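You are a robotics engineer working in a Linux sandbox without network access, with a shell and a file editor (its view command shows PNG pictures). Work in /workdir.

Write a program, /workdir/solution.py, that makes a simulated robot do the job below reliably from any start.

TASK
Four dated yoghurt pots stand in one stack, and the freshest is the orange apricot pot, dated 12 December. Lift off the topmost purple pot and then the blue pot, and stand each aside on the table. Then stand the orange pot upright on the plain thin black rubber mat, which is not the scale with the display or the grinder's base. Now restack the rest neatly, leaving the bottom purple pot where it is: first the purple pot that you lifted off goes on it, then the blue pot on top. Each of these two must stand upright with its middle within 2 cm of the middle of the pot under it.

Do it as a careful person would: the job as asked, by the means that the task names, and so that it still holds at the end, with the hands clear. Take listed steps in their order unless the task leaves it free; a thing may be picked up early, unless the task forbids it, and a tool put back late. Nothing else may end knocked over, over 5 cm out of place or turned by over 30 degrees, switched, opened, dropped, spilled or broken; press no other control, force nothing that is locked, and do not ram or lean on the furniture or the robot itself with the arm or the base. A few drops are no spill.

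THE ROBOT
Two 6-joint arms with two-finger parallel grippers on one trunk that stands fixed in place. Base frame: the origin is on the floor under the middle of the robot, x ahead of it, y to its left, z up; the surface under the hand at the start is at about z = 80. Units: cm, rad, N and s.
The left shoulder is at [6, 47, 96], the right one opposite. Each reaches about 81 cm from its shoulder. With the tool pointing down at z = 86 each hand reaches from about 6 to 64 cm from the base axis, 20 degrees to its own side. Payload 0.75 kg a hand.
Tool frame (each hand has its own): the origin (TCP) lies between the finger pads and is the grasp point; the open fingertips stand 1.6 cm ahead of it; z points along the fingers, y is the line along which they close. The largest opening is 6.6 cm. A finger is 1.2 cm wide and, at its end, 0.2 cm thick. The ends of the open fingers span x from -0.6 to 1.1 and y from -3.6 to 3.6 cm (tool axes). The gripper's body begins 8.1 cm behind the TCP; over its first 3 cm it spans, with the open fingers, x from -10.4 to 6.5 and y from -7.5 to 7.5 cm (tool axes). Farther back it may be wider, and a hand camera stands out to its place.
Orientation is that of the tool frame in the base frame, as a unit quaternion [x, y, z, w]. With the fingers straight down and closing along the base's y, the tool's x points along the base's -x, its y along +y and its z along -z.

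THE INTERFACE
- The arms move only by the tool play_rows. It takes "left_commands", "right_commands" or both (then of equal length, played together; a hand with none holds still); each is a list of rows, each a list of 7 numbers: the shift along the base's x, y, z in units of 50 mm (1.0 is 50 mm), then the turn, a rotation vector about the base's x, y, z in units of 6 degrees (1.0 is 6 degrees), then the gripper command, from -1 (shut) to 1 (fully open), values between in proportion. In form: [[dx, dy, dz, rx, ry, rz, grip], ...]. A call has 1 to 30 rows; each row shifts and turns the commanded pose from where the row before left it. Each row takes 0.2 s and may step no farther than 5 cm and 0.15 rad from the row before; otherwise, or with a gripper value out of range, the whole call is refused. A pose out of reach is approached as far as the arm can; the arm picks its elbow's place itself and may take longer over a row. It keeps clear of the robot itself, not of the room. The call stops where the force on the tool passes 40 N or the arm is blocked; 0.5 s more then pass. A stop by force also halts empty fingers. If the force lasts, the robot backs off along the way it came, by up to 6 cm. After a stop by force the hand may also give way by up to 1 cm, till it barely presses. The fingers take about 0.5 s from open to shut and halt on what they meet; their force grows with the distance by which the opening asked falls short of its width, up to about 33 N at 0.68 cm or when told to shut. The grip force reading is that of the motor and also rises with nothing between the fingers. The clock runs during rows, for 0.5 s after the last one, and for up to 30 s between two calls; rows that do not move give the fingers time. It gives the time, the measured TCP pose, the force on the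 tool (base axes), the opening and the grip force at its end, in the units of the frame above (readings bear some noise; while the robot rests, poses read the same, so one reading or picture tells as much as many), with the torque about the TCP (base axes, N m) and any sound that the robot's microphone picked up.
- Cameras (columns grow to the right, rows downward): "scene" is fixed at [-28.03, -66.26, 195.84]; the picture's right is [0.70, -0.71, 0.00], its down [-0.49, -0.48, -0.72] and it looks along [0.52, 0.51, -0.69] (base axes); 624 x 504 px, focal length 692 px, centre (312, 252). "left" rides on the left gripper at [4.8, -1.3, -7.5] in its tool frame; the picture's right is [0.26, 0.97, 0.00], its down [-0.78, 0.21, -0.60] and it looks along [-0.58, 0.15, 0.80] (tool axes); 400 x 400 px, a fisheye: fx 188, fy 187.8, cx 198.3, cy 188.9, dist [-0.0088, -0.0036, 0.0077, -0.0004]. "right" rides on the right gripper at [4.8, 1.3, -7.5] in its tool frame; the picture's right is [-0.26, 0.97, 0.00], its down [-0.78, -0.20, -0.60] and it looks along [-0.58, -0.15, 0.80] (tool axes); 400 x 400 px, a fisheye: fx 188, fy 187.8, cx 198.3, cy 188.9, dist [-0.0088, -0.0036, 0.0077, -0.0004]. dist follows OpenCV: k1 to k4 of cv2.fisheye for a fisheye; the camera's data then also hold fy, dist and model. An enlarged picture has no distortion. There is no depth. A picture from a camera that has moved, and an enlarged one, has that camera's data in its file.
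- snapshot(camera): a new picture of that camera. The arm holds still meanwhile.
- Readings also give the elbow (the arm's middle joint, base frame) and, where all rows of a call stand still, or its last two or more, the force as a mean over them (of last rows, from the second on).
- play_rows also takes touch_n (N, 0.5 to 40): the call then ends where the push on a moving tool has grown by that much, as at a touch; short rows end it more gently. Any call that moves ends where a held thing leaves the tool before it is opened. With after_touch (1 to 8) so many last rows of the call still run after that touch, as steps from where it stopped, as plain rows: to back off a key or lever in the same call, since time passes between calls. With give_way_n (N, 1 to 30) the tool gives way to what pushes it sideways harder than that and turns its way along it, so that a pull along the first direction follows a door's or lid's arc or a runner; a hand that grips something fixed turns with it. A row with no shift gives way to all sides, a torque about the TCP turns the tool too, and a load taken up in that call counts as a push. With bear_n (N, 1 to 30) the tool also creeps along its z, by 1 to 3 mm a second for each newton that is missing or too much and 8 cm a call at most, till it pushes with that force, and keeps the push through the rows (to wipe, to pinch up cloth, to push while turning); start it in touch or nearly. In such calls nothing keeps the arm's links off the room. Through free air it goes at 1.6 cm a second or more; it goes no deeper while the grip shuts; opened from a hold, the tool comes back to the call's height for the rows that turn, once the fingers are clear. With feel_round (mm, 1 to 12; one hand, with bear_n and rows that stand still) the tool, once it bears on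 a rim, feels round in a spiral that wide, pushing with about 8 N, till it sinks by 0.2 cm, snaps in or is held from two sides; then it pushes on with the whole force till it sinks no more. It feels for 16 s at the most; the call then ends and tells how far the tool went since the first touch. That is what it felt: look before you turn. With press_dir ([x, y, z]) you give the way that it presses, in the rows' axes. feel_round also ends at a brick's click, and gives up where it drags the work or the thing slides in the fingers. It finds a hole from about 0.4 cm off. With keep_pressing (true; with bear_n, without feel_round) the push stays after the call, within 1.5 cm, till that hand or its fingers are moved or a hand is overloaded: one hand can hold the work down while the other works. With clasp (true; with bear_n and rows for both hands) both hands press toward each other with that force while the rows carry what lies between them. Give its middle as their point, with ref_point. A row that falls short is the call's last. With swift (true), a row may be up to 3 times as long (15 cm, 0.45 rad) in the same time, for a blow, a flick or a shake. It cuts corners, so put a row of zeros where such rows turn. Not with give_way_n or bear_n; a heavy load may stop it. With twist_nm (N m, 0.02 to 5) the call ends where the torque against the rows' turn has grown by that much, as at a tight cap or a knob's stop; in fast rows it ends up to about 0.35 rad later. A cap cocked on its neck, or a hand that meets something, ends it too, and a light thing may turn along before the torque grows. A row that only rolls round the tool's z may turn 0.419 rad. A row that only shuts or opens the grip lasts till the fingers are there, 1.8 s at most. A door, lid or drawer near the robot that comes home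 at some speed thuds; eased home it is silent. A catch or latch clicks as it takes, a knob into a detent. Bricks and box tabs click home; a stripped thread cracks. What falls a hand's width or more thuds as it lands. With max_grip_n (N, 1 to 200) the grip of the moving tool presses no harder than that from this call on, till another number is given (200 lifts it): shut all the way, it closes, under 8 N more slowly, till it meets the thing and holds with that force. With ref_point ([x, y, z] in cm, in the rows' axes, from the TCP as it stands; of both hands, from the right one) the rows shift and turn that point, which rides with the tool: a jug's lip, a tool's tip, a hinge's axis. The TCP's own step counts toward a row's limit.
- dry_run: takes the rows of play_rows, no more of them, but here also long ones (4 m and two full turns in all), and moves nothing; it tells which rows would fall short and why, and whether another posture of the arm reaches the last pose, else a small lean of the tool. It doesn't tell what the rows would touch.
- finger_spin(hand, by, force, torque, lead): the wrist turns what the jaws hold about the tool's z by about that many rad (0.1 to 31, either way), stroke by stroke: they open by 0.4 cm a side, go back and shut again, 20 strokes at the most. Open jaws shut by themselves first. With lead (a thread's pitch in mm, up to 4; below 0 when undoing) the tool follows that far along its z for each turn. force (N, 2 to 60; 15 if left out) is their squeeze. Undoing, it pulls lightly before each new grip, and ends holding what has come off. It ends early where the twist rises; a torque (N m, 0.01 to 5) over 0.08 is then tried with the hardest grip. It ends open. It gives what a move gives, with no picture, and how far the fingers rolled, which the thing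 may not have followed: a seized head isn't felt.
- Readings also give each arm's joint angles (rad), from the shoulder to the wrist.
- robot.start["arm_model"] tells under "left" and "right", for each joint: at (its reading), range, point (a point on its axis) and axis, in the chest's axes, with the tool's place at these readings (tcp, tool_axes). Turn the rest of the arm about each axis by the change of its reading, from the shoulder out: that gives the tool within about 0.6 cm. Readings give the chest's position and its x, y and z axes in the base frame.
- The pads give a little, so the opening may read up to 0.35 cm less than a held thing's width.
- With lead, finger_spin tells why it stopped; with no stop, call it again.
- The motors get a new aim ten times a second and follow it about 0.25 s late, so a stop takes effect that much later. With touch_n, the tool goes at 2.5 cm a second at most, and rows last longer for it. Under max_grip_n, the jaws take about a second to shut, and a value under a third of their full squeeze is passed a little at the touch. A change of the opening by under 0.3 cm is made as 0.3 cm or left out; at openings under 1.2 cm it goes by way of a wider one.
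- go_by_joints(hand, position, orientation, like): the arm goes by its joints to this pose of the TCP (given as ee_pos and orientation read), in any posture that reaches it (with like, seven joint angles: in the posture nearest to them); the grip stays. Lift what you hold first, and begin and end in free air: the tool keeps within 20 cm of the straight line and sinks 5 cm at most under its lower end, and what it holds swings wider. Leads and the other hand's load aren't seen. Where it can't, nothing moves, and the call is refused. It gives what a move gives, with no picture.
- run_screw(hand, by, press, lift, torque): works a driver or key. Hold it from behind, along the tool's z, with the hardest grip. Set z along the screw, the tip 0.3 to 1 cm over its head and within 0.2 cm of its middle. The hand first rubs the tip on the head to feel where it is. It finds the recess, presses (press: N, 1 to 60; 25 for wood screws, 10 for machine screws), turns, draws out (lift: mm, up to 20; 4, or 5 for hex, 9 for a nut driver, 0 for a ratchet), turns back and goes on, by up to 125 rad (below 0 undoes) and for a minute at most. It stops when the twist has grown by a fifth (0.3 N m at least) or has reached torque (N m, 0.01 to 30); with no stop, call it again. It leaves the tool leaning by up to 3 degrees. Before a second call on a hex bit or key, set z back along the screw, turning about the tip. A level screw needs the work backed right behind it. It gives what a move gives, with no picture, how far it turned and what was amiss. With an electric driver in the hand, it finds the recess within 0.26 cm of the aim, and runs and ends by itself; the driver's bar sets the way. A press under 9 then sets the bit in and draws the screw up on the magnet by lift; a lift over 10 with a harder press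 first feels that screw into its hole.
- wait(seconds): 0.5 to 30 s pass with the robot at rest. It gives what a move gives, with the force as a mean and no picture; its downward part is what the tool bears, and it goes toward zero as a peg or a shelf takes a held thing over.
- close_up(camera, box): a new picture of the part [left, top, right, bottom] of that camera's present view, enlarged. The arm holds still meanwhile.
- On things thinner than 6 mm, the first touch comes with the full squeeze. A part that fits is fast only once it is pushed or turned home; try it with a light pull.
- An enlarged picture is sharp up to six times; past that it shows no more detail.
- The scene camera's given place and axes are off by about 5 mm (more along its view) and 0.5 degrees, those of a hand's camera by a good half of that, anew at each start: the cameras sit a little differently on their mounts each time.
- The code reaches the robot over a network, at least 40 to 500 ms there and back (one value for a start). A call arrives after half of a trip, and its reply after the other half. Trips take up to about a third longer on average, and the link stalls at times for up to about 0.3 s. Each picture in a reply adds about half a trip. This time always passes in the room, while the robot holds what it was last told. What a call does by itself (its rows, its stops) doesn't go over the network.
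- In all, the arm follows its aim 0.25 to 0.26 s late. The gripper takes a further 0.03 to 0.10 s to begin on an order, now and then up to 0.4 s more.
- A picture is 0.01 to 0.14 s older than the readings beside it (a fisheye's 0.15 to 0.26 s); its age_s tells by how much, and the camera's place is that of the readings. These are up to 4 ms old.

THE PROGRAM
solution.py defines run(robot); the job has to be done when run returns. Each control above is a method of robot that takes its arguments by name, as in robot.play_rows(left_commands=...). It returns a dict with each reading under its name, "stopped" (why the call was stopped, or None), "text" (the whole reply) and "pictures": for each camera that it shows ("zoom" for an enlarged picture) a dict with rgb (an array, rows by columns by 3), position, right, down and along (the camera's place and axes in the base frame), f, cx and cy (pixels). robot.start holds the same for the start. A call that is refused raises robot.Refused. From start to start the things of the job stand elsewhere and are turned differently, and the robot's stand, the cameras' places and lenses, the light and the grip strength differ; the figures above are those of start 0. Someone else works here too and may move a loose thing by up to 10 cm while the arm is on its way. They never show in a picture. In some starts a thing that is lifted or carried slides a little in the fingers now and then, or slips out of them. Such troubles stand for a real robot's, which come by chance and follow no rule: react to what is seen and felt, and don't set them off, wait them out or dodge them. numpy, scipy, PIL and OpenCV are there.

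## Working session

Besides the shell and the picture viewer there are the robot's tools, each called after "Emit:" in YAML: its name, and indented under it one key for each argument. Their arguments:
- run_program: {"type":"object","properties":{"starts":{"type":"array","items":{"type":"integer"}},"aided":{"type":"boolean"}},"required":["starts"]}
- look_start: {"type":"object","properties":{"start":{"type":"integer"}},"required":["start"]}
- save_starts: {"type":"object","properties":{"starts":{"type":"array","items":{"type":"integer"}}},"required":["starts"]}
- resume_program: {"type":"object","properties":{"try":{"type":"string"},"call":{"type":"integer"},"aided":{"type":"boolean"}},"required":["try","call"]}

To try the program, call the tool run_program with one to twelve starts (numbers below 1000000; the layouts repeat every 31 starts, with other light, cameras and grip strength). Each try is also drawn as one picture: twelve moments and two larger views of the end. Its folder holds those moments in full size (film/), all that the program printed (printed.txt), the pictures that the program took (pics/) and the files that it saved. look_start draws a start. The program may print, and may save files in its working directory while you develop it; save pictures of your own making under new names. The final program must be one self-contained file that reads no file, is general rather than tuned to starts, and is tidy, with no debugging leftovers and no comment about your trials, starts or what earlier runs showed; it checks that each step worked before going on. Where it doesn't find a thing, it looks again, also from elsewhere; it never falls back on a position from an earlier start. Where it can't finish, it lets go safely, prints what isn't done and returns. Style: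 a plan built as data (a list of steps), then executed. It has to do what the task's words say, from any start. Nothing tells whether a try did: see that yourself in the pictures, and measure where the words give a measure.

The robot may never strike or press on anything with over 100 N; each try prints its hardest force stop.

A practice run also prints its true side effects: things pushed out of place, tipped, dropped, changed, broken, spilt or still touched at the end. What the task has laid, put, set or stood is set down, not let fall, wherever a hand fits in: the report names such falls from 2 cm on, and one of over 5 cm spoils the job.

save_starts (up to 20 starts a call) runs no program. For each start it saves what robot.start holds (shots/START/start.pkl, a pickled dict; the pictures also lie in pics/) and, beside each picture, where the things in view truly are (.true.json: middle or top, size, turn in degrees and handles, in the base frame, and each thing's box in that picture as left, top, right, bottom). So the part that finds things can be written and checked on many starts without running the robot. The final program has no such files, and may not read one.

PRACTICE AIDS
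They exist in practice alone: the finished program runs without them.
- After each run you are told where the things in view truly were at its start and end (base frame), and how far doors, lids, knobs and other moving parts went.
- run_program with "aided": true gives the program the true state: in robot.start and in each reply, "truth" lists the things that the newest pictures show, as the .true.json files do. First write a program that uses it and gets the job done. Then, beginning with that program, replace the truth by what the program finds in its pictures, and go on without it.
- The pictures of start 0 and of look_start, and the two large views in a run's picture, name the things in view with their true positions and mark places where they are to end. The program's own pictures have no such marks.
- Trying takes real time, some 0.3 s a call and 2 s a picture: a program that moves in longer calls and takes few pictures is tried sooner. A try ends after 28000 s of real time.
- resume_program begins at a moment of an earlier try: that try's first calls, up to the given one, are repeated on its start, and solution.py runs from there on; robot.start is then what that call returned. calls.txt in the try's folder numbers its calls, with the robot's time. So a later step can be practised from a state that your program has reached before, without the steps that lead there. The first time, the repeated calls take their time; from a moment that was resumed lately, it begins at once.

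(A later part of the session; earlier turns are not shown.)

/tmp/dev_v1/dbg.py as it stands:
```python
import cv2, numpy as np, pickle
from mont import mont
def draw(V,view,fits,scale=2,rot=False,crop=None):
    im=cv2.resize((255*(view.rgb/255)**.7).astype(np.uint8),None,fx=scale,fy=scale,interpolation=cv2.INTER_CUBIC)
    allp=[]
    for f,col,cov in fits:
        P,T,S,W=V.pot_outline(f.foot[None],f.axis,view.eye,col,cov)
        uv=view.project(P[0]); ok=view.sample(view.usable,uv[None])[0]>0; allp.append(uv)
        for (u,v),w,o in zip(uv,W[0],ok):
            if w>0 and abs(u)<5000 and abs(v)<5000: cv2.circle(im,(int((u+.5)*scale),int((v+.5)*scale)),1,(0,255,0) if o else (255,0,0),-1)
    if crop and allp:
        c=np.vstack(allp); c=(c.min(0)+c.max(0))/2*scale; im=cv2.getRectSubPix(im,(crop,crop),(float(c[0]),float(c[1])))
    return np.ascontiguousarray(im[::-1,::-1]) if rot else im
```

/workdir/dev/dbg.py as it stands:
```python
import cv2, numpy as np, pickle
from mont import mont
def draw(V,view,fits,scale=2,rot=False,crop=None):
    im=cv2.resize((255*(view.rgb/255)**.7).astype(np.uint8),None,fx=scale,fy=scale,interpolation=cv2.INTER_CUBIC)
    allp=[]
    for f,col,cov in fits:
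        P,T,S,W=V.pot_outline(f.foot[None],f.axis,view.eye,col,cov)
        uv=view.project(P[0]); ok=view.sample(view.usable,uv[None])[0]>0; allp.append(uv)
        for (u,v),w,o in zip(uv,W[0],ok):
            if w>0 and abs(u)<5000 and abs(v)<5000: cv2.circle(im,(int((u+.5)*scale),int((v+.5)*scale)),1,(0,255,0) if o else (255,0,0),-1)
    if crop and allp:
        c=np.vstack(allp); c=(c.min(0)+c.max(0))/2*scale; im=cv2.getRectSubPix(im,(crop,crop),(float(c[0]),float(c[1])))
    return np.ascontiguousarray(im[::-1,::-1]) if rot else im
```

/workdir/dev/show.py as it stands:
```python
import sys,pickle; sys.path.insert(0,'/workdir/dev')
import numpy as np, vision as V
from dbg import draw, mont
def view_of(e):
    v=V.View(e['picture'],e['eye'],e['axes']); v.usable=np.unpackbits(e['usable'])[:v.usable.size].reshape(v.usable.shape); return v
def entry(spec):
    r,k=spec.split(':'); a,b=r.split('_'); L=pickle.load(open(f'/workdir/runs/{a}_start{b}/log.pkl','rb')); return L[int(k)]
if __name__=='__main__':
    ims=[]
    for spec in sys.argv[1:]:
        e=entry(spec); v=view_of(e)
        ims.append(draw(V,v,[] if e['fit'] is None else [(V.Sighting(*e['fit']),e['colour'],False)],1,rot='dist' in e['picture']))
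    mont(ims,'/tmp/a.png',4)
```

Emit:
run_program:
  starts: [16,17,18,19,20,21,22,23,24,25,26,27]
  aided: true

```text
start 16: the program ran to its end; ended at 527 s after 356 calls; force stops 1, the hardest at 40 N; side effects: yoghurt cup was dropped, not set down; picture: runs/012_start16/film.png
truly, at the start (base frame, cm): yoghurt pot middle [44.0, 10.0, 103.5], turned -90.0 degrees; wooden table top [64.9, 35.0, 80.0], turned -90.0 degrees; yoghurt pot middle [44.0, 10.0, 96.8], turned -90.0 degrees; yoghurt pot middle [44.0, 10.0, 90.1], turned -90.0 degrees; tamping mat middle [51.1, -3.6, 80.3], turned -11.0 degrees; yoghurt pot middle [44.0, 10.0, 83.4], turned -90.0 degrees; basket box lid middle [59.0, 51.1, 86.4], turned to -0.0 degrees (shut 0.0, open 150.0); sponge middle [57.0, -47.0, 81.6]; basket box middle [59.4, 51.4, 83.2], turned 132.0 degrees
truly, at the end (base frame, cm): yoghurt pot middle [43.2, 10.7, 90.1], turned -96.0 degrees; wooden table top [64.9, 35.0, 80.0], turned -90.0 degrees; yoghurt pot middle [37.8, 14.4, 83.5], turned -94.0 degrees; yoghurt pot middle [51.6, -3.0, 84.0], turned -96.0 degrees; tamping mat middle [51.0, -3.6, 80.3], turned -11.0 degrees; yoghurt pot middle [43.3, 11.1, 83.4], turned -94.0 degrees; basket box lid middle [59.0, 51.1, 86.4], turned to -0.0 degrees (shut 0.0, open 150.0); sponge middle [57.0, -47.0, 81.6]; basket box middle [59.4, 51.4, 83.2], turned 132.0 degrees
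truly, parts that move: basket box lid turns from 0 (shut) to 150 (open) degrees: -0 at the start, -0 to -0 on the way, -0 at the end; tamper box lid turns from 0 (shut) to 150 (open) degrees: -0 at the start, -0 to -0 on the way, -0 at the end; kitchen scale tare button slides from 0 (shut) to 2 (open) mm: -0 at the start, -0 to -0 on the way, -0 at the end
Trouble: the upper purple pot does not sit squarely on the bottom purple pot
Trouble: the blue pot does not stand squarely on the upper purple pot
Trouble: the left arm was stopped: stopped in row 2 (left hand): the force on the tool passed its limit at 40 N (the readings are from after the stop); the commanded pose is now the measured one
Trouble: the blue pot does not stand where it was
Trouble: no search yet
Not done: the blue pot onto the upper purple

start 17: the program ran to its end; ended at 320 s after 197 calls; force stops 0; side effects: none; picture: runs/012_start17/film.png
truly, at the start (base frame, cm): yoghurt pot middle [44.0, 5.0, 103.5], turned -90.0 degrees; wooden table top [64.9, 30.0, 80.0], turned -90.0 degrees; yoghurt pot middle [44.0, 5.0, 96.8], turned -90.0 degrees; yoghurt pot middle [44.0, 5.0, 90.1], turned -90.0 degrees; tamping mat middle [44.6, -14.0, 80.3], turned 100.0 degrees; yoghurt pot middle [44.0, 5.0, 83.4], turned -90.0 degrees; basket box lid middle [59.0, 46.1, 86.4], turned to -0.0 degrees (shut 0.0, open 150.0); sponge middle [57.0, -52.0, 81.6]; basket box middle [59.4, 46.4, 83.2], turned 132.0 degrees
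truly, at the end (base frame, cm): yoghurt pot middle [44.1, 5.0, 90.1], turned -89.0 degrees; wooden table top [64.9, 30.0, 80.0], turned -90.0 degrees; yoghurt pot middle [44.2, 4.9, 96.8], turned -89.0 degrees; yoghurt pot middle [45.4, -13.7, 84.0], turned -104.0 degrees; tamping mat middle [44.6, -14.0, 80.3], turned 100.0 degrees; yoghurt pot middle [44.0, 5.0, 83.4], turned -90.0 degrees; basket box lid middle [59.0, 46.1, 86.4], turned to -0.0 degrees (shut 0.0, open 150.0); sponge middle [57.0, -52.0, 81.6]; basket box middle [59.4, 46.4, 83.2], turned 132.0 degrees
truly, parts that move: basket box lid turns from 0 (shut) to 150 (open) degrees: -0 at the start, -0 to -0 on the way, -0 at the end; tamper box lid turns from 0 (shut) to 150 (open) degrees: -0 at the start, -0 to -0 on the way, -0 at the end; kitchen scale tare button slides from 0 (shut) to 2 (open) mm: -0 at the start, -0 to -0 on the way, -0 at the end

start 18: the program ran to its end; ended at 328 s after 197 calls; force stops 0; side effects: none; picture: runs/012_start18/film.png
truly, at the start (base frame, cm): yoghurt pot middle [44.0, 10.0, 103.5], turned -90.0 degrees; wooden table top [64.9, 35.0, 80.0], turned -90.0 degrees; yoghurt pot middle [44.0, 10.0, 96.8], turned -90.0 degrees; yoghurt pot middle [44.0, 10.0, 90.1], turned -90.0 degrees; tamping mat middle [47.0, -10.3, 80.3], turned -16.0 degrees; yoghurt pot middle [44.0, 10.0, 83.4], turned -90.0 degrees; kitchen scale tare button middle [49.4, -36.5, 81.9], slid to -0.0 (shut 0.0, open 0.2); basket box lid middle [59.0, 51.1, 86.4], turned to -0.0 degrees (shut 0.0, open 150.0); sponge middle [57.0, -47.0, 81.6]; basket box middle [59.4, 51.4, 83.2], turned 132.0 degrees
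truly, at the end (base frame, cm): yoghurt pot middle [44.3, 10.2, 90.1], turned -90.0 degrees; wooden table top [64.9, 35.0, 80.0], turned -90.0 degrees; yoghurt pot middle [44.4, 10.3, 96.8], turned -92.0 degrees; yoghurt pot middle [47.4, -10.7, 84.0], turned -101.0 degrees; tamping mat middle [47.0, -10.3, 80.3], turned -15.0 degrees; yoghurt pot middle [44.0, 10.0, 83.4], turned -90.0 degrees; basket box lid middle [59.0, 51.1, 86.4], turned to -0.0 degrees (shut 0.0, open 150.0); sponge middle [57.0, -47.0, 81.6]; basket box middle [59.4, 51.4, 83.2], turned 132.0 degrees
truly, parts that move: kitchen scale tare button slides from 0 (shut) to 2 (open) mm: -0 at the start, -0 to -0 on the way, -0 at the end; basket box lid turns from 0 (shut) to 150 (open) degrees: -0 at the start, -0 to -0 on the way, -0 at the end; tamper box lid turns from 0 (shut) to 150 (open) degrees: -0 at the start, -0 to -0 on the way, -0 at the end

start 19: the program ran to its end; ended at 326 s after 199 calls; force stops 0; side effects: none; picture: runs/012_start19/film.png
truly, at the start (base frame, cm): yoghurt pot middle [49.0, 5.0, 103.5], turned -90.0 degrees; wooden table top [69.9, 30.0, 80.0], turned -90.0 degrees; yoghurt pot middle [49.0, 5.0, 96.8], turned -90.0 degrees; yoghurt pot middle [49.0, 5.0, 90.1], turned -90.0 degrees; tamping mat middle [47.9, -11.6, 80.3], turned -17.0 degrees; yoghurt pot middle [49.0, 5.0, 83.4], turned -90.0 degrees; basket box lid middle [64.0, 46.1, 86.4], turned to -0.0 degrees (shut 0.0, open 150.0)
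truly, at the end (base frame, cm): yoghurt pot middle [49.1, 4.8, 90.1], turned -91.0 degrees; wooden table top [69.9, 30.0, 80.0], turned -90.0 degrees; yoghurt pot middle [49.2, 4.9, 96.8], turned -92.0 degrees; yoghurt pot middle [48.3, -11.0, 84.0], turned -100.0 degrees; tamping mat middle [47.9, -11.6, 80.3], turned -17.0 degrees; yoghurt pot middle [49.0, 5.0, 83.4], turned -90.0 degrees; basket box lid middle [64.0, 46.1, 86.4], turned to -0.0 degrees (shut 0.0, open 150.0)
truly, parts that move: basket box lid turns from 0 (shut) to 150 (open) degrees: -0 at the start, -0 to -0 on the way, -0 at the end; tamper box lid turns from 0 (shut) to 150 (open) degrees: -0 at the start, -0 to -0 on the way, -0 at the end; kitchen scale tare button slides from 0 (shut) to 2 (open) mm: -0 at the start, -0 to -0 on the way, -0 at the end

start 20: the program ran to its end; ended at 289 s after 197 calls; force stops 0; side effects: none; picture: runs/012_start20/film.png
truly, at the start (base frame, cm): yoghurt pot middle [44.0, 5.0, 103.5], turned -90.0 degrees; wooden table top [64.9, 30.0, 80.0], turned -90.0 degrees; yoghurt pot middle [44.0, 5.0, 96.8], turned -90.0 degrees; yoghurt pot middle [44.0, 5.0, 90.1], turned -90.0 degrees; tamping mat middle [53.4, -14.4, 80.3], turned 93.0 degrees; yoghurt pot middle [44.0, 5.0, 83.4], turned -90.0 degrees; basket box lid middle [59.0, 46.1, 86.4], turned to -0.0 degrees (shut 0.0, open 150.0); sponge middle [57.0, -52.0, 81.6]; basket box middle [59.4, 46.4, 83.2], turned 132.0 degrees
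truly, at the end (base frame, cm): yoghurt pot middle [44.5, 5.4, 90.1], turned -87.0 degrees; wooden table top [64.9, 30.0, 80.0], turned -90.0 degrees; yoghurt pot middle [44.5, 5.4, 96.8], turned -87.0 degrees; yoghurt pot middle [54.4, -14.2, 84.0], turned -110.0 degrees; tamping mat middle [53.4, -14.4, 80.3], turned 93.0 degrees; yoghurt pot middle [44.0, 5.0, 83.4], turned -90.0 degrees; basket box lid middle [59.0, 46.1, 86.4], turned to -0.0 degrees (shut 0.0, open 150.0); sponge middle [57.0, -52.0, 81.6]; basket box middle [59.4, 46.4, 83.2], turned 132.0 degrees
truly, parts that move: basket box lid turns from 0 (shut) to 150 (open) degrees: -0 at the start, -0 to -0 on the way, -0 at the end; tamper box lid turns from 0 (shut) to 150 (open) degrees: -0 at the start, -0 to -0 on the way, -0 at the end

start 21: the program ran to its end; ended at 315 s after 207 calls; force stops 0; side effects: none; picture: runs/012_start21/film.png
truly, at the start (base frame, cm): yoghurt pot middle [49.0, 5.0, 103.5], turned -90.0 degrees; wooden table top [69.9, 30.0, 80.0], turned -90.0 degrees; yoghurt pot middle [49.0, 5.0, 96.8], turned -90.0 degrees; yoghurt pot middle [49.0, 5.0, 90.1], turned -90.0 degrees; tamping mat middle [51.7, -16.2, 80.3], turned 20.0 degrees; yoghurt pot middle [49.0, 5.0, 83.4], turned -90.0 degrees; basket box lid middle [64.0, 46.1, 86.4], turned to -0.0 degrees (shut 0.0, open 150.0)
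truly, at the end (base frame, cm): yoghurt pot middle [48.7, 4.8, 90.1], turned -92.0 degrees; wooden table top [69.9, 30.0, 80.0], turned -90.0 degrees; yoghurt pot middle [48.8, 4.8, 96.8], turned -94.0 degrees; yoghurt pot middle [52.2, -15.8, 84.0], turned -105.0 degrees; tamping mat middle [51.7, -16.2, 80.3], turned 20.0 degrees; yoghurt pot middle [49.0, 5.0, 83.4], turned -90.0 degrees; basket box lid middle [64.0, 46.1, 86.4], turned to -0.0 degrees (shut 0.0, open 150.0)
truly, parts that move: basket box lid turns from 0 (shut) to 150 (open) degrees: -0 at the start, -0 to -0 on the way, -0 at the end; tamper box lid turns from 0 (shut) to 150 (open) degrees: -0 at the start, -0 to -0 on the way, -0 at the end; kitchen scale tare button slides from 0 (shut) to 2 (open) mm: -0 at the start, -0 to -0 on the way, -0 at the end

start 22: the program ran to its end; ended at 283 s after 202 calls; force stops 0; side effects: none; picture: runs/012_start22/film.png
truly, at the start (base frame, cm): yoghurt pot middle [44.0, 10.0, 103.5], turned -90.0 degrees; wooden table top [64.9, 35.0, 80.0], turned -90.0 degrees; yoghurt pot middle [44.0, 10.0, 96.8], turned -90.0 degrees; yoghurt pot middle [44.0, 10.0, 90.1], turned -90.0 degrees; tamping mat middle [44.3, -7.9, 80.3], turned -110.0 degrees; yoghurt pot middle [44.0, 10.0, 83.4], turned -90.0 degrees; basket box lid middle [59.0, 51.1, 86.4], turned to -0.0 degrees (shut 0.0, open 150.0); sponge middle [57.0, -47.0, 81.6]; basket box middle [59.4, 51.4, 83.2], turned 132.0 degrees
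truly, at the end (base frame, cm): yoghurt pot middle [44.3, 10.8, 90.1], turned -90.0 degrees; wooden table top [64.9, 35.0, 80.0], turned -90.0 degrees; yoghurt pot middle [44.4, 10.8, 96.8], turned -90.0 degrees; yoghurt pot middle [44.5, -8.6, 84.0], turned -101.0 degrees; tamping mat middle [44.3, -7.9, 80.3], turned -110.0 degrees; yoghurt pot middle [43.9, 10.7, 83.4], turned -99.0 degrees; basket box lid middle [59.0, 51.1, 86.4], turned to -0.0 degrees (shut 0.0, open 150.0); sponge middle [57.0, -47.0, 81.6]; basket box middle [59.4, 51.4, 83.2], turned 132.0 degrees
truly, parts that move: basket box lid turns from 0 (shut) to 150 (open) degrees: -0 at the start, -0 to -0 on the way, -0 at the end; tamper box lid turns from 0 (shut) to 150 (open) degrees: -0 at the start, -0 to -0 on the way, -0 at the end; kitchen scale tare button slides from 0 (shut) to 2 (open) mm: -0 at the start, -0 to -0 on the way, -0 at the end

start 23: the program ran to its end; ended at 314 s after 197 calls; force stops 0; side effects: none; picture: runs/012_start23/film.png
truly, at the start (base frame, cm): yoghurt pot middle [49.0, 0.0, 103.5], turned -90.0 degrees; wooden table top [69.9, 25.0, 80.0], turned -90.0 degrees; yoghurt pot middle [49.0, 0.0, 96.8], turned -90.0 degrees; yoghurt pot middle [49.0, 0.0, 90.1], turned -90.0 degrees; tamping mat middle [48.8, -15.2, 80.3], turned 171.0 degrees; yoghurt pot middle [49.0, 0.0, 83.4], turned -90.0 degrees
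truly, at the end (base frame, cm): yoghurt pot middle [49.1, 0.1, 90.1], turned -90.0 degrees; wooden table top [69.9, 25.0, 80.0], turned -90.0 degrees; yoghurt pot middle [49.3, -0.1, 96.8], turned -90.0 degrees; yoghurt pot middle [52.3, -15.4, 84.0], turned -104.0 degrees; tamping mat middle [48.8, -15.2, 80.3], turned 171.0 degrees; yoghurt pot middle [49.0, 0.0, 83.4], turned -90.0 degrees
truly, parts that move: tamper box lid turns from 0 (shut) to 150 (open) degrees: -0 at the start, -0 to -0 on the way, -0 at the end; basket box lid turns from 0 (shut) to 150 (open) degrees: -0 at the start, -0 to -0 on the way, -0 at the end

start 24: the program ran to its end; ended at 418 s after 278 calls; force stops 1, the hardest at 40 N; side effects: none; picture: runs/012_start24/film.png
truly, at the start (base frame, cm): yoghurt pot middle [44.0, 5.0, 103.5], turned -90.0 degrees; wooden table top [64.9, 30.0, 80.0], turned -90.0 degrees; yoghurt pot middle [44.0, 5.0, 96.8], turned -90.0 degrees; yoghurt pot middle [44.0, 5.0, 90.1], turned -90.0 degrees; tamping mat middle [47.5, -17.3, 80.3], turned 13.0 degrees; yoghurt pot middle [44.0, 5.0, 83.4], turned -90.0 degrees; basket box lid middle [59.0, 46.1, 86.4], turned to -0.0 degrees (shut 0.0, open 150.0); sponge middle [57.0, -52.0, 81.6]; basket box middle [59.4, 46.4, 83.2], turned 132.0 degrees
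truly, at the end (base frame, cm): yoghurt pot middle [44.0, 4.9, 90.1], turned -89.0 degrees; wooden table top [64.9, 30.0, 80.0], turned -90.0 degrees; yoghurt pot middle [44.2, 5.0, 96.8], turned -89.0 degrees; yoghurt pot middle [47.9, -16.8, 84.0], turned -112.0 degrees; tamping mat middle [47.5, -17.3, 80.3], turned 13.0 degrees; yoghurt pot middle [44.0, 5.0, 83.4], turned -90.0 degrees; basket box lid middle [59.6, 46.4, 86.4], turned to -0.0 degrees (shut 0.0, open 150.0); sponge middle [57.0, -52.0, 81.6]; basket box middle [59.8, 46.7, 83.2], turned 138.0 degrees
truly, parts that move: basket box lid turns from 0 (shut) to 150 (open) degrees: -0 at the start, -0.1 to -0 on the way, -0 at the end; tamper box lid turns from 0 (shut) to 150 (open) degrees: -0 at the start, -0 to -0 on the way, -0 at the end; kitchen scale tare button slides from 0 (shut) to 2 (open) mm: -0 at the start, -0 to -0 on the way, -0 at the end
Trouble: the left arm was stopped: stopped in row 1 (left hand): the force on the tool passed its limit at 40 N (the readings are from after the stop); the commanded pose is now the measured one

start 25: the program ran to its end; ended at 304 s after 203 calls; force stops 0; side effects: none; picture: runs/012_start25/film.png
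truly, at the start (base frame, cm): yoghurt pot middle [44.0, 5.0, 103.5], turned -90.0 degrees; wooden table top [64.9, 30.0, 80.0], turned -90.0 degrees; yoghurt pot middle [44.0, 5.0, 96.8], turned -90.0 degrees; yoghurt pot middle [44.0, 5.0, 90.1], turned -90.0 degrees; tamping mat middle [45.5, -14.0, 80.3], turned -60.0 degrees; yoghurt pot middle [44.0, 5.0, 83.4], turned -90.0 degrees; basket box lid middle [59.0, 46.1, 86.4], turned to -0.0 degrees (shut 0.0, open 150.0); sponge middle [57.0, -52.0, 81.6]; basket box middle [59.4, 46.4, 83.2], turned 132.0 degrees
truly, at the end (base frame, cm): yoghurt pot middle [44.1, 4.9, 90.1], turned -86.0 degrees; wooden table top [64.9, 30.0, 80.0], turned -90.0 degrees; yoghurt pot middle [44.1, 4.7, 96.8], turned -89.0 degrees; yoghurt pot middle [46.7, -13.4, 84.0], turned -105.0 degrees; tamping mat middle [45.5, -14.0, 80.3], turned -60.0 degrees; yoghurt pot middle [44.0, 5.0, 83.4], turned -90.0 degrees; basket box lid middle [59.0, 46.1, 86.4], turned to -0.0 degrees (shut 0.0, open 150.0); sponge middle [57.0, -52.0, 81.6]; basket box middle [59.4, 46.4, 83.2], turned 132.0 degrees
truly, parts that move: basket box lid turns from 0 (shut) to 150 (open) degrees: -0 at the start, -0 to -0 on the way, -0 at the end; tamper box lid turns from 0 (shut) to 150 (open) degrees: -0 at the start, -0 to -0 on the way, -0 at the end; kitchen scale tare button slides from 0 (shut) to 2 (open) mm: -0 at the start, -0 to -0 on the way, -0 at the end

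start 26: the program ran to its end; ended at 273 s after 195 calls; force stops 0; side effects: none; picture: runs/012_start26/film.png
truly, at the start (base frame, cm): yoghurt pot middle [44.0, 5.0, 103.5], turned -90.0 degrees; wooden table top [64.9, 30.0, 80.0], turned -90.0 degrees; yoghurt pot middle [44.0, 5.0, 96.8], turned -90.0 degrees; yoghurt pot middle [44.0, 5.0, 90.1], turned -90.0 degrees; tamping mat middle [54.0, -14.5, 80.3], turned 102.0 degrees; yoghurt pot middle [44.0, 5.0, 83.4], turned -90.0 degrees; basket box lid middle [59.0, 46.1, 86.4], turned to -0.0 degrees (shut 0.0, open 150.0); sponge middle [57.0, -52.0, 81.6]; basket box middle [59.4, 46.4, 83.2], turned 132.0 degrees
truly, at the end (base frame, cm): yoghurt pot middle [49.5, 21.0, 83.4], turned -72.0 degrees; wooden table top [64.9, 30.0, 80.0], turned -90.0 degrees; yoghurt pot middle [56.5, 33.9, 83.4], turned -59.0 degrees; yoghurt pot middle [54.4, -14.3, 84.0], turned -110.0 degrees; tamping mat middle [54.0, -14.5, 80.3], turned 102.0 degrees; yoghurt pot middle [44.0, 5.0, 83.4], turned -90.0 degrees; basket box lid middle [59.0, 46.1, 86.4], turned to -0.0 degrees (shut 0.0, open 150.0); sponge middle [57.0, -52.0, 81.6]; basket box middle [59.4, 46.4, 83.2], turned 132.0 degrees
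truly, parts that move: basket box lid turns from 0 (shut) to 150 (open) degrees: -0 at the start, -0 to -0 on the way, -0 at the end; tamper box lid turns from 0 (shut) to 150 (open) degrees: -0 at the start, -0 to -0 on the way, -0 at the end; kitchen scale tare button slides from 0 (shut) to 2 (open) mm: -0 at the start, -0 to -0 on the way, -0 at the end
Trouble: the bottom purple pot does not stand where it was
Trouble: no search yet
Not done: the upper purple pot onto the bottom purple
Not done: the blue pot onto the upper purple

start 27: the program ran to its end; ended at 302 s after 191 calls; force stops 0; side effects: none; picture: runs/012_start27/film.png
truly, at the start (base frame, cm): yoghurt pot middle [44.0, 0.0, 103.5], turned -90.0 degrees; wooden table top [64.9, 25.0, 80.0], turned -90.0 degrees; yoghurt pot middle [44.0, 0.0, 96.8], turned -90.0 degrees; yoghurt pot middle [44.0, 0.0, 90.1], turned -90.0 degrees; tamping mat middle [47.5, -21.0, 80.3], turned 169.0 degrees; yoghurt pot middle [44.0, 0.0, 83.4], turned -90.0 degrees; basket box lid middle [59.0, 41.1, 86.4], turned to -0.0 degrees (shut 0.0, open 150.0); espresso cup middle [52.5, 66.0, 82.8], turned 180.0 degrees; basket box middle [59.4, 41.4, 83.2], turned 132.0 degrees; sponge middle [57.0, -57.0, 81.6]; kitchen scale middle [58.0, -41.0, 80.9], turned -90.0 degrees
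truly, at the end (base frame, cm): yoghurt pot middle [48.9, 18.3, 83.4], turned -76.0 degrees; wooden table top [64.9, 25.0, 80.0], turned -90.0 degrees; yoghurt pot middle [54.5, 31.7, 83.4], turned -57.0 degrees; yoghurt pot middle [48.2, -20.7, 84.0], turned -109.0 degrees; tamping mat middle [47.5, -21.0, 80.3], turned 169.0 degrees; yoghurt pot middle [44.0, 0.0, 83.4], turned -90.0 degrees; basket box lid middle [59.0, 41.1, 86.4], turned to -0.0 degrees (shut 0.0, open 150.0); espresso cup middle [52.5, 66.0, 82.8], turned 180.0 degrees; basket box middle [59.4, 41.4, 83.2], turned 132.0 degrees; sponge middle [57.0, -57.0, 81.6]
truly, parts that move: basket box lid turns from 0 (shut) to 150 (open) degrees: -0 at the start, -0 to -0 on the way, -0 at the end; kitchen scale tare button slides from 0 (shut) to 2 (open) mm: -0 at the start, -0 to -0 on the way, -0 at the end; tamper box lid turns from 0 (shut) to 150 (open) degrees: -0 at the start, -0 to -0 on the way, -0 at the end
Trouble: the bottom purple pot does not stand where it was
Trouble: no search yet
Not done: the upper purple pot onto the bottom purple
Not done: the blue pot onto the upper purple
```

```bash
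cd /workdir; sed -n '/onto=.bottom purple/,$p' runs/012_start16/notes.txt | grep -v -e TEXT -e miss -e glide | cut -c1-190 | sed -n '10,48p'
```

```text
[123 170s]    truth t[51.0,-3.5,80.3]/0 y[51.6,-4.4,84.0]/0 y[49.8,21.6,83.4]/0 y[56.0,33.6,83.4]/0 y[43.0,11.3,83.4]/0
[123 170s] #43 sight 1.60 upper purple d [-0.03 -0.06 -0.01] at [50.36 22.3  79.78] lean [0.11 0.77] 0.62
[124 173s] gap 5.59 9.50
[126 175s]    truth t[51.0,-3.5,80.3]/0 y[49.9,21.7,86.8]/1 y[51.6,-4.4,84.0]/0 y[56.0,33.6,83.4]/0 y[43.0,11.3,83.4]/0
[126 175s] #44 held [-0.05  0.26 -0.05] lean [-0.66 -0.86] 0.53 gap 5.55
[129 181s]    truth t[51.0,-3.5,80.3]/0 y[39.8,14.1,95.5]/1 y[51.6,-4.4,84.0]/0 y[56.0,33.6,83.4]/0 y[43.0,11.3,83.4]/0
[129 181s] #45 held [-0.12  0.1   0.06] lean [ 0.96 -0.5 ] 0.55 gap 5.53
[129 181s] #46 sight 13.00 bottom purple d [-1.2   1.04  0.2 ] at [43.41 11.64 80.05] lean [-0.24  0.98] 0.71
[129 181s] offset [-3.21  2.84  5.31]
[131 185s]    truth t[51.0,-3.5,80.3]/0 y[42.9,11.2,93.5]/1 y[51.6,-4.4,84.0]/0 y[56.0,33.6,83.4]/0 y[43.0,11.3,83.4]/0
[131 185s] #47 held [ 0.03  0.03 -0.01] lean [1.18 1.23] 0.58 gap 5.53
[131 185s] #48 sight 2.50 bottom purple d [ 0.75 -0.26 -0.27] at [43.79 11.81 79.76] lean [ 5.21 -4.36] 0.57
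[131 185s] offset [-0.97  0.47  3.58]
[133 188s]    truth t[51.0,-3.5,80.3]/0 y[43.7,10.6,91.3]/1 y[51.6,-4.4,84.0]/0 y[56.0,33.6,83.4]/0 y[43.0,11.3,83.4]/0
[133 188s] #49 held [-0.01 -0.   -0.01] lean [1.35 1.27] 0.55 gap 5.53
[133 188s] #50 sight 2.50 bottom purple d [ 0.08  0.   -0.01] at [44.28 11.42 79.71] lean [ 3.53 -1.87] 0.44
[133 188s] offset [-0.43  0.07  1.31]
[136 193s] down 0.34 F [-8.6  4.5  2.9]
[137 194s] down 0.08 F [-6.8  5.   3.1]
[138 195s] down 0.02 F [-5.7  4.9  6.6]
[139 195s] down 0.03 F [-4.6  3.5  6.5]
[140 195s]    truth t[51.0,-3.5,80.3]/0 y[44.7,10.2,90.1]/1 y[51.6,-4.4,84.0]/0 y[56.0,33.6,83.4]/0 y[43.1,11.3,83.4]/1
[140 195s] #51 held [0.02 0.   0.01] lean [0.25 2.06] 0.53 gap 5.53
[140 195s] #52 sight 2.00 bottom purple d [-0.74  0.29 -0.08] at [44.16 11.13 79.64] lean [-1.7  4.8] 0.47
[140 195s] offset [ 1.33 -0.8   0.14]
[140 195s] TROUBLE the upper purple pot does not sit squarely on the bottom purple pot
[141 195s]    truth t[51.0,-3.5,80.3]/0 y[44.7,10.2,90.1]/1 y[51.6,-4.4,84.0]/0 y[56.0,33.6,83.4]/0 y[43.1,11.3,83.4]/1
[141 195s] #53 held [-0.01  0.01  0.01] lean [ 1.24 -0.65] 0.54 gap 5.53
[144 202s]    truth t[51.0,-3.5,80.3]/0 y[41.5,27.0,95.0]/3 y[51.6,-4.4,84.0]/0 y[56.0,33.6,83.4]/0 y[43.0,11.3,83.4]/0
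[144 202s] #54 held [ 0.01 -0.01 -0.03] lean [1.43 0.97] 0.55 gap 5.53
[144 202s] #55 spot [51.42 22.3  79.7 ] bare 0.95 0.95 [51.42 22.3  79.7 ]
[147 206s]    truth t[51.0,-3.5,80.3]/0 y[50.7,21.6,86.7]/3 y[51.6,-4.4,84.0]/0 y[56.0,33.6,83.4]/0 y[43.0,11.3,83.4]/0
[147 206s] #56 held [-0.01 -0.02  0.01] lean [1.1  1.35] 0.55 gap 5.53
[150 211s] down 0.88 F [-8.3  5.1  5.5]
[151 211s] down 0.69 F [-8.3  5.2  6.4]
[152 212s] down 0.45 F [-5.8  2.7  5.5]
[153 213s] down 0.10 F [-7.   3.1  5.5]
[154 214s] down 0.08 F [-8.5  4.7  8.6]
[155 215s] down 0.04 F [-9.2  5.1  9.4]
```

```bash
cd /workdir; for s in 26 27; do grep -B8 "TROUBLE the bottom" runs/012_start$s/notes.txt | grep -v -e TEXT -e miss | cut -c1-190; echo; done; grep -B14 "TROUBLE" runs/012_start24/notes.txt | cut -c1-200
```

```text
[143 192s]   glide left to [-0.55 48.02 86.98  0.6   0.  ] lead [-0.03  4.12 -0.96 -0.3 ] err [ 0.01 -0.18 -0.76  0.88  0.06]
[144 192s]    truth t[54.0,-14.5,80.3]/0 y[46.7,23.3,84.5]/25 y[54.4,-14.3,84.0]/0 y[56.5,33.9,83.4]/0 y[44.0,5.0,83.4]/0
[144 192s] #45 held [ 0.11 -0.08 -0.55] lean [ 1.4  -0.52] 0.57 gap 5.89
[145 195s]   glide left to [-0.55 47.84 93.22  0.62  0.  ] lead [-0.11  4.06 -1.55  0.44] err [ 0.04  0.1   0.17 -0.49 -0.  ]
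[146 197s]   glide left to [-0.83 50.46 95.16  0.59  0.  ] lead [-0.64  0.42 -1.62 -0.22] err [ 0.2  -0.1  -0.22  0.51  0.02]
[147 197s]    truth t[54.0,-14.5,80.3]/0 y[40.7,10.7,92.7]/16 y[54.4,-14.3,84.0]/0 y[56.5,33.9,83.4]/0 y[44.0,5.0,83.4]/0
[147 197s] #46 held [-0.3   0.3  -1.61] lean [ 10.67 -11.34] 0.70 gap 6.12
[147 197s] #47 sight 13.00 bottom purple d [-0.13 -1.67 -2.31] at [44.16  3.01 77.34] lean [-2.38  4.9 ] 0.29
[147 197s] TROUBLE the bottom purple pot does not stand where it was

[136 211s]   glide left to [-0.62 50.47 86.31  0.59  0.03] lead [-0.18  4.22 -1.1   0.1 ] err [ 0.14 -0.15 -0.62  0.86 -0.3 ]
[137 211s]    truth t[47.5,-21.0,80.3]/0 y[47.2,17.9,86.1]/1 y[48.2,-20.7,84.0]/0 y[54.5,31.7,83.4]/0 y[44.0,0.0,83.4]/0
[137 211s] #44 held [-0.09 -0.23 -0.02] lean [ 1.41 -0.62] 0.56 gap 5.59
[138 214s]   glide left to [-0.62 50.32 93.03  0.61  0.02] lead [ 0.06  4.24 -1.48 -0.44] err [-0.12  0.12  0.14 -0.02  0.37]
[139 217s]   glide left to [-0.89 53.71 95.02  0.58  0.  ] lead [-0.22  0.57 -1.37 -0.45] err [ 0.06  0.03 -0.14  0.14  0.09]
[140 217s]    truth t[47.5,-21.0,80.3]/0 y[39.4,6.1,94.3]/20 y[48.2,-20.7,84.0]/0 y[54.5,31.7,83.4]/0 y[44.0,0.0,83.4]/0
[140 217s] #45 held [-0.68  0.83 -1.14] lean [ 13.07 -15.47] 0.60 gap 5.80
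[140 217s] #46 sight 13.00 bottom purple d [ 0.14 -0.46 -0.36] at [43.87 -0.04 79.57] lean [-0.08  0.64] 0.33
[140 217s] TROUBLE the bottom purple pot does not stand where it was

[65 96s] #23 held [0.21 0.   0.1 ] lean [15.18 -0.55] 0.57 gap 5.77
[65 96s] #24 spot [56.65 43.87 81.47] bare 0.95 0.95 [56.65 43.87 81.47]
[66 99s]   glide left to [-0.06 52.44 93.04  0.45  0.  ] lead [ 0.35  0.1  -2.42 -0.37] err [-0.05 -0.39 -0.21  0.1  -0.11]
[67 100s]   glide left to [-0.06 52.44 90.    0.45  0.  ] lead [ 0.62  0.36 -1.42 -1.29] err [-0.06  0.23  0.06  0.1  -0.02]
[68 100s]    truth t[47.5,-17.3,80.3]/0 y[44.0,5.0,90.1]/0 y[58.0,40.1,87.7]/14 y[49.4,18.5,83.4]/0 y[44.0,5.0,83.4]/0
[68 100s] #25 held [0.01 0.01 0.02] lean [14.27 -1.54] 0.60 gap 5.77
[69 103s]   glide left to [-0.06 52.4  88.27  0.45  0.  ] lead [ 0.43 -0.69  0.76  0.28] err [ 0.02  0.44  1.12 -1.93  0.71]
[70 104s]   glide left to [-0.06 52.4  88.27  0.45  0.  ] lead [ 0.23 -1.83  1.19  0.96] err [ 0.11  0.36  1.07 -2.02  0.88]
[71 106s]   glide left to [-0.06 52.4  88.27  0.45  0.  ] lead [ 0.03 -3.12  1.67  2.41] err [ 0.05  0.3   0.99 -1.67  1.22]
[72 107s]   glide left to [-0.06 52.4  88.27  0.45  0.  ] lead [-0.01 -4.45  2.22  3.16] err [ 0.02  0.27  0.9  -1.32  2.09]
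[73 108s]   glide left to [-0.06 52.4  88.27  0.45  0.  ] lead [-0.01 -5.74  2.77  3.95] err [ 0.    0.26  0.86 -1.24  1.67]
[74 109s]   glide left to [-0.06 52.4  88.27  0.45  0.  ] lead [ 0.01 -6.    3.28  4.81] err [-0.01  0.25  0.85 -1.25  1.32]
[75 110s] STOPPED stopped in row 1 (left hand): the force on the tool passed its limit at 40 N (the readings are from after the stop); the commanded pose is now the measured one
[75 110s] TEXT ['stops so far: 1, the hardest at 40 N', 'stopped in row 1 (left hand): the force on the tool passed its limit at 40 N (the readings are from after the stop); the commanded pose is now 
[75 110s] TROUBLE the left arm was stopped: stopped in row 1 (left hand): the force on the tool passed its limit at 40 N (the readings are from after the stop); the commanded pose is now the measured 
```

```bash
cd /workdir; grep -e spot -e held runs/012_start24/notes.txt | head -12 | cut -c1-150; python3 dev/show.py 012_16:46 012_16:48 012_16:50 012_16:52 012_26:45 012_26:46 012_26:47 012_27:46 012_24:20 012_24:22 012_24:24 012_24:25
```

```text
[22 30s] #8 held [-0.06 -0.08  0.02] lean [0.25 0.41] 0.59 gap 5.60
[25 37s] #9 held [0.01 0.04 0.01] lean [0.07 0.35] 0.66 gap 5.60
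[25 37s] #10 spot [50.34 21.1  81.48] bare 0.95 0.95 [50.34 21.1  81.48]
[28 42s] #11 held [-0.28  0.14  0.04] lean [ 2.08 -1.38] 0.60 gap 5.49
[37 51s] #12 held [-0.02  0.01  0.01] lean [-0.21  0.14] 0.60 gap 5.49
[60 86s] #20 held [ 0.06  0.01 -0.03] lean [-0.08  0.27] 0.53 gap 5.60
[63 93s] #21 held [-1.34  0.28 -1.11] lean [25.63 -5.88] 0.57 gap 5.80
[63 93s] #22 spot [55.15 34.87 81.47] bare 0.1904762 0.8344671 [49.15 39.37 81.47]
[65 96s] #23 held [0.21 0.   0.1 ] lean [15.18 -0.55] 0.57 gap 5.77
[65 96s] #24 spot [56.65 43.87 81.47] bare 0.95 0.95 [56.65 43.87 81.47]
[68 100s] #25 held [0.01 0.01 0.02] lean [14.27 -1.54] 0.60 gap 5.77
[76 110s] #26 held [-0.04 -0.   -0.02] lean [12.68 -1.85] 0.57 gap 5.77
```

View /tmp/a.png

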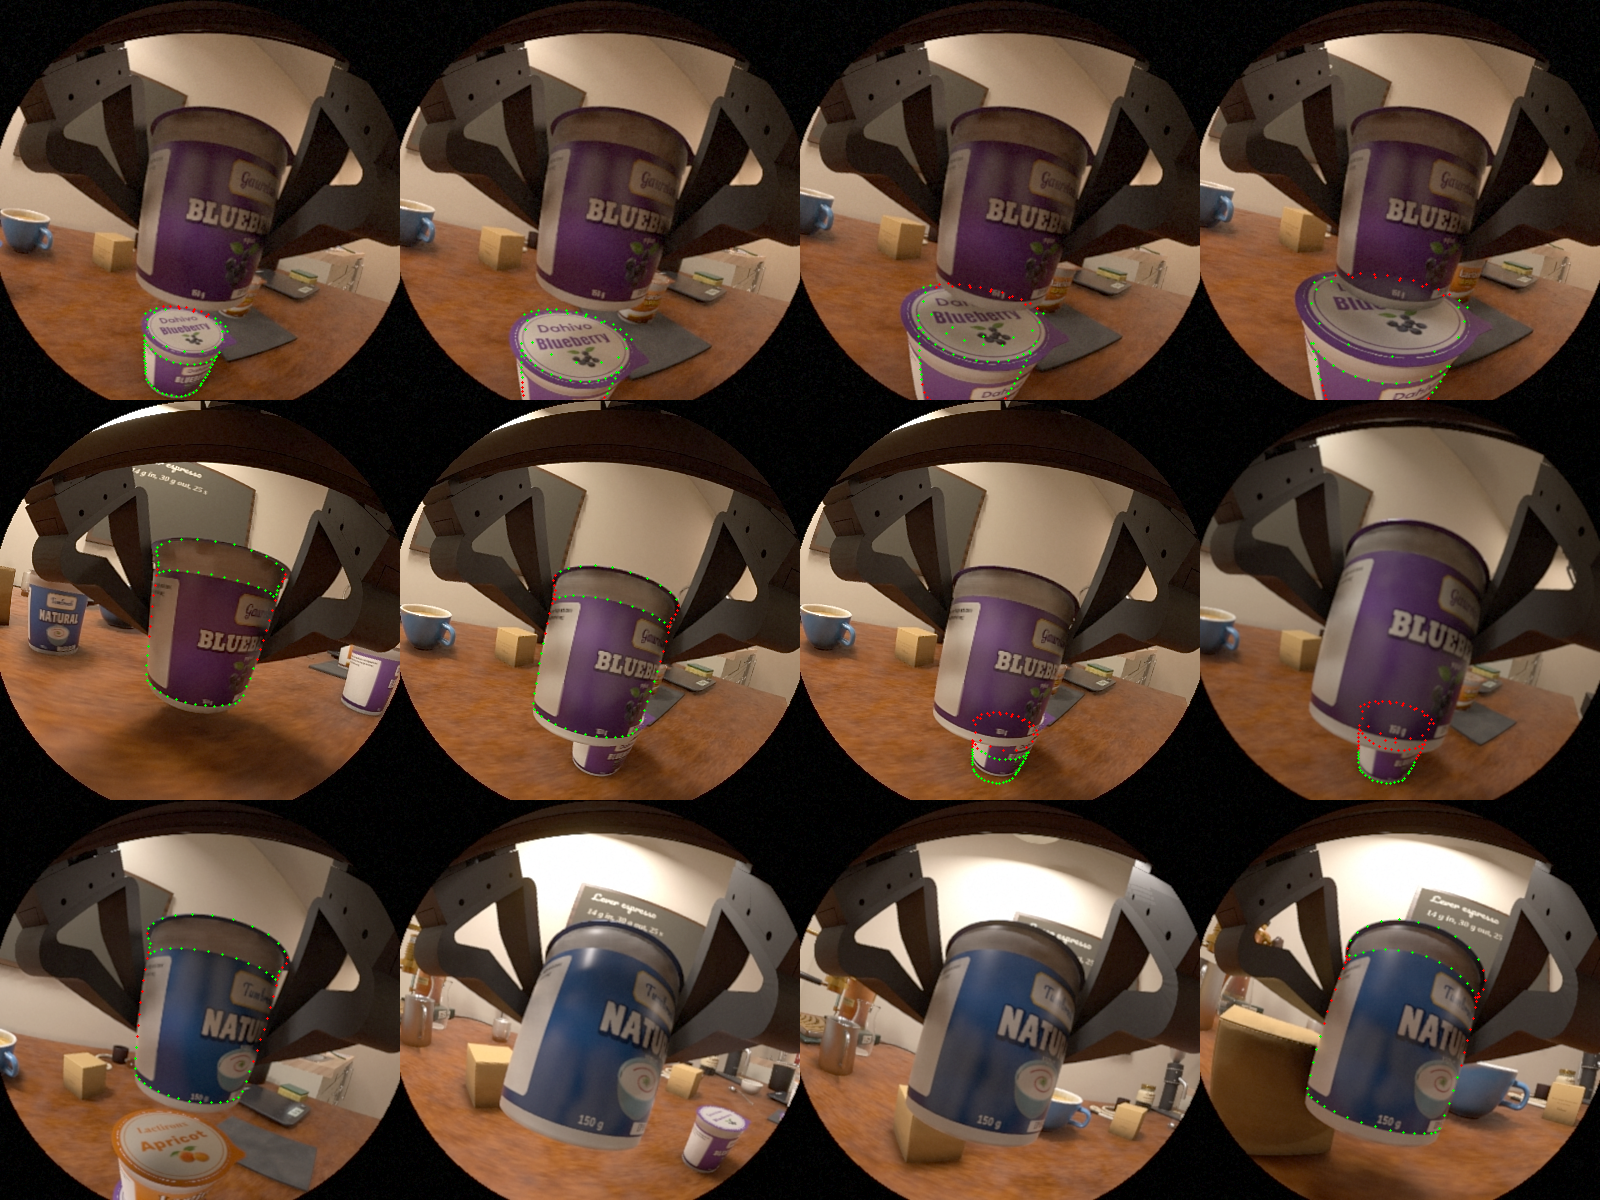

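```bash
cd /workdir; for s in 16 22; do sed -n '/onto=.mat/,/#3[0-9] mat/p' runs/012_start$s/notes.txt | grep -v -e TEXT -e miss | cut -c1-170 | tail -22 | head -18 | sed 's/t\[[^ ]* //'; echo; done; sed -n '/TROUBLE the upper/,$p' runs/012_start16/notes.txt | grep -e STEP -e TROUB -e offset -e below -e "gap [0-9.]* [0-9]" | cut -c1-150
```

```text
[339 495s]   glide right to [  0.85  32.   116.     1.     0.  ] lead [ 0.06  2.42  0.31 -1.  ] err [-0.01 -0.06 -0.44  0.66  0.25]
[340 495s]    truth y[43.2,10.7,90.1]/0 y[51.6,-3.0,84.0]/0 y[37.8,14.4,83.5]/4 y[43.3,11.1,83.4]/0
[340 495s] #129 lostview
[341 497s]   glide right to [  0.35  32.   116.     1.     0.  ] lead [-0.28  2.26 -1.17 -0.13] err [-0.11  0.17  0.39 -0.94  0.03]
[342 497s]    truth y[43.2,10.7,90.1]/0 y[51.6,-3.0,84.0]/0 y[37.8,14.4,83.5]/4 y[43.3,11.1,83.4]/0
[342 497s] #130 lostview
[343 500s]   glide right to [  0.    24.08 115.81   1.56  -0.03] lead [-0.66 -0.49 -1.94  1.02] err [ 0.09 -0.28  0.09 -0.46 -0.17]
[345 505s]   glide left to [ -0.6   44.   114.     1.15   0.  ] lead [-0.66  0.13 -1.31 -0.67] err [ 0.05  0.02 -0.25  0.37  0.23]
[346 505s]    truth y[43.2,10.7,90.1]/0 y[51.6,-3.0,84.0]/0 y[37.8,14.4,83.5]/4 y[43.3,11.1,83.4]/0
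[346 505s] #131 lostview
[347 508s]   glide left to [ -1.15  42.   114.     1.1    0.  ] lead [-0.47  3.45  0.18 -0.53] err [-0.08  0.19 -0.53  0.67 -0.29]
[348 508s]    truth y[43.2,10.7,90.1]/0 y[51.6,-3.0,84.0]/0 y[37.8,14.4,83.5]/4 y[43.3,11.1,83.4]/0
[348 508s] #132 lostview
[349 513s]   glide left to [ -0.    24.09 115.88   1.56   0.05] lead [ 0.11  2.57  0.57 -0.26] err [ 0.02 -0.31  0.32 -0.23 -0.11]
[351 518s]   glide right to [  0.6   44.   114.     1.15   0.  ] lead [ 0.32  0.32 -1.36 -0.72] err [-0.11  0.27 -0.12 -0.03 -0.09]
[352 518s]    truth y[43.2,10.7,90.1]/0 y[51.6,-3.0,84.0]/0 y[37.8,14.4,83.5]/4 y[43.3,11.1,83.4]/0
[352 518s] #133 lostview
[353 520s]   glide right to [  1.15  42.   114.     1.1    0.  ] lead [ 0.19  3.08 -0.1  -0.34] err [ 0.06  0.13 -0.4   0.39  0.2 ]

[91 119s] gap 5.59 9.90
[92 121s]   glide left to [-0.79 52.93 93.62  0.59 -0.  ] lead [ 0.07  4.27 -1.67 -0.52] err [ 0.03 -0.17 -0.86  1.25  0.05]
[93 122s]   glide left to [-0.79 52.93 93.62  0.59 -0.  ] lead [ 0.03  4.3  -1.39 -0.94] err [ 0.02  0.12  0.15 -0.32 -0.02]
[94 122s]    truth y[44.0,9.8,93.7]/1 y[51.9,23.6,83.4]/0 y[56.6,35.4,83.4]/0 y[44.0,10.0,83.4]/0
[94 122s] #29 held [-0.14  0.05 -0.  ] lean [-0.25  0.38] 0.60 gap 5.59
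[95 125s]   glide left to [-0.95 52.61 95.69  0.59  0.  ] lead [ 0.06  3.94 -1.84 -0.55] err [-0.04 -0.05  0.12 -0.09  0.01]
[96 125s]    truth y[36.9,4.4,95.7]/1 y[51.9,23.6,83.4]/0 y[56.6,35.4,83.4]/0 y[44.0,10.0,83.4]/0
[96 125s] #30 held [-0.   -0.   -0.01] lean [ 0.35 -0.15] 0.65 gap 5.59
[96 125s] #31 mat [43.82 -8.93 80.88] 0.96 was [44.71 -7.36 80.48]
[192 260s] INSPECT Step(pot='orange', onto='mat', lasts=True)
[193 263s]   glide left to [ -0.77  43.21 104.53   0.58  -0.  ] lead [ 0.03  3.1  -1.77  0.48] err [ 0.11  0.11  0.02 -0.27  0.21]
[194 268s]   glide left to [  0.    24.07 115.8    1.6    0.03] lead [-0.41 -0.45 -1.96  0.92] err [ 0.19 -0.65  0.79 -2.17  0.33]
[196 272s]   glide right to [ 0.79 42.57 99.6   0.84  0.  ] lead [ 0.38 -0.06 -0.14 -0.41] err [-0.14 -0.08 -0.08  0.28 -0.01]
[197 274s]   glide right to [ 0.79 42.57 96.57  0.84  0.  ] lead [ 0.3  -0.23 -0.14 -0.83] err [ 0.03 -0.06  0.02  0.14  0.14]
[198 274s]    truth y[44.4,10.8,96.8]/0 y[44.3,10.8,90.1]/0 y[44.5,-8.6,84.0]/0 y[43.9,10.7,83.4]/0
[198 274s] #76 sight 13.00 orange d [-0.6  -0.64  0.12] at [43.29 -9.63 81.4 ] lean [0.32 4.34] 0.38
[198 274s] #77 mat [44.41 -7.92 79.16] 0.83 was [44.29 -8.43 80.99]
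[198 274s] margin 6.09

[140 195s] TROUBLE the upper purple pot does not sit squarely on the bottom purple pot
[164 230s] STEP Step(pot='upper purple', onto='bottom purple', lasts=True)
[176 248s] gap 5.60 9.70
[181 255s] offset [-3.35  4.11  5.14]
[183 260s] offset [-0.95  0.25  3.3 ]
[185 264s] offset [ 0.19 -0.06  1.71]
[192 272s] offset [ 0.13 -0.44 -0.04]
[197 279s] #74 below 0.59 0.67 1.43
[197 279s] STEP Step(pot='blue', onto='upper purple', lasts=True)
[210 298s] gap 5.59 9.90
[215 306s] offset [-4.36  4.53  5.38]
[217 311s] offset [-0.85  0.44  2.9 ]
[219 314s] offset [-0.11 -0.02  1.62]
[225 320s] offset [ 0.77 -0.65  0.05]
[230 327s] #90 below 1.17 0.63 1.66
[232 329s] #92 below 1.39 0.67 2.64
[232 329s] TROUBLE the blue pot does not stand squarely on the upper purple pot
[235 337s] STEP Step(pot='blue', onto='upper purple', lasts=True)
[246 353s] gap 5.59 9.50
[250 358s] offset [-4.19  4.17  5.11]
[252 362s] offset [-0.35  0.    1.67]
[254 364s] offset [-0.08  0.08  1.17]
[268 378s] offset [-0.26 -0.44 -0.06]
[273 386s] #108 below 0.48 0.64 1.88
[275 388s] #110 below 0.46 0.62 2.14
[277 391s] #112 below 0.48 0.67 1.73
[281 399s] TROUBLE the left arm was stopped: stopped in row 2 (left hand): the force on the tool passed its limit at 40 N (the readings are from after
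[285 408s] STEP Step(pot='orange', onto='mat', lasts=True)
[297 427s] gap 5.57 9.30
[329 475s] TROUBLE the blue pot does not stand where it was
[331 482s] TROUBLE no search yet
```

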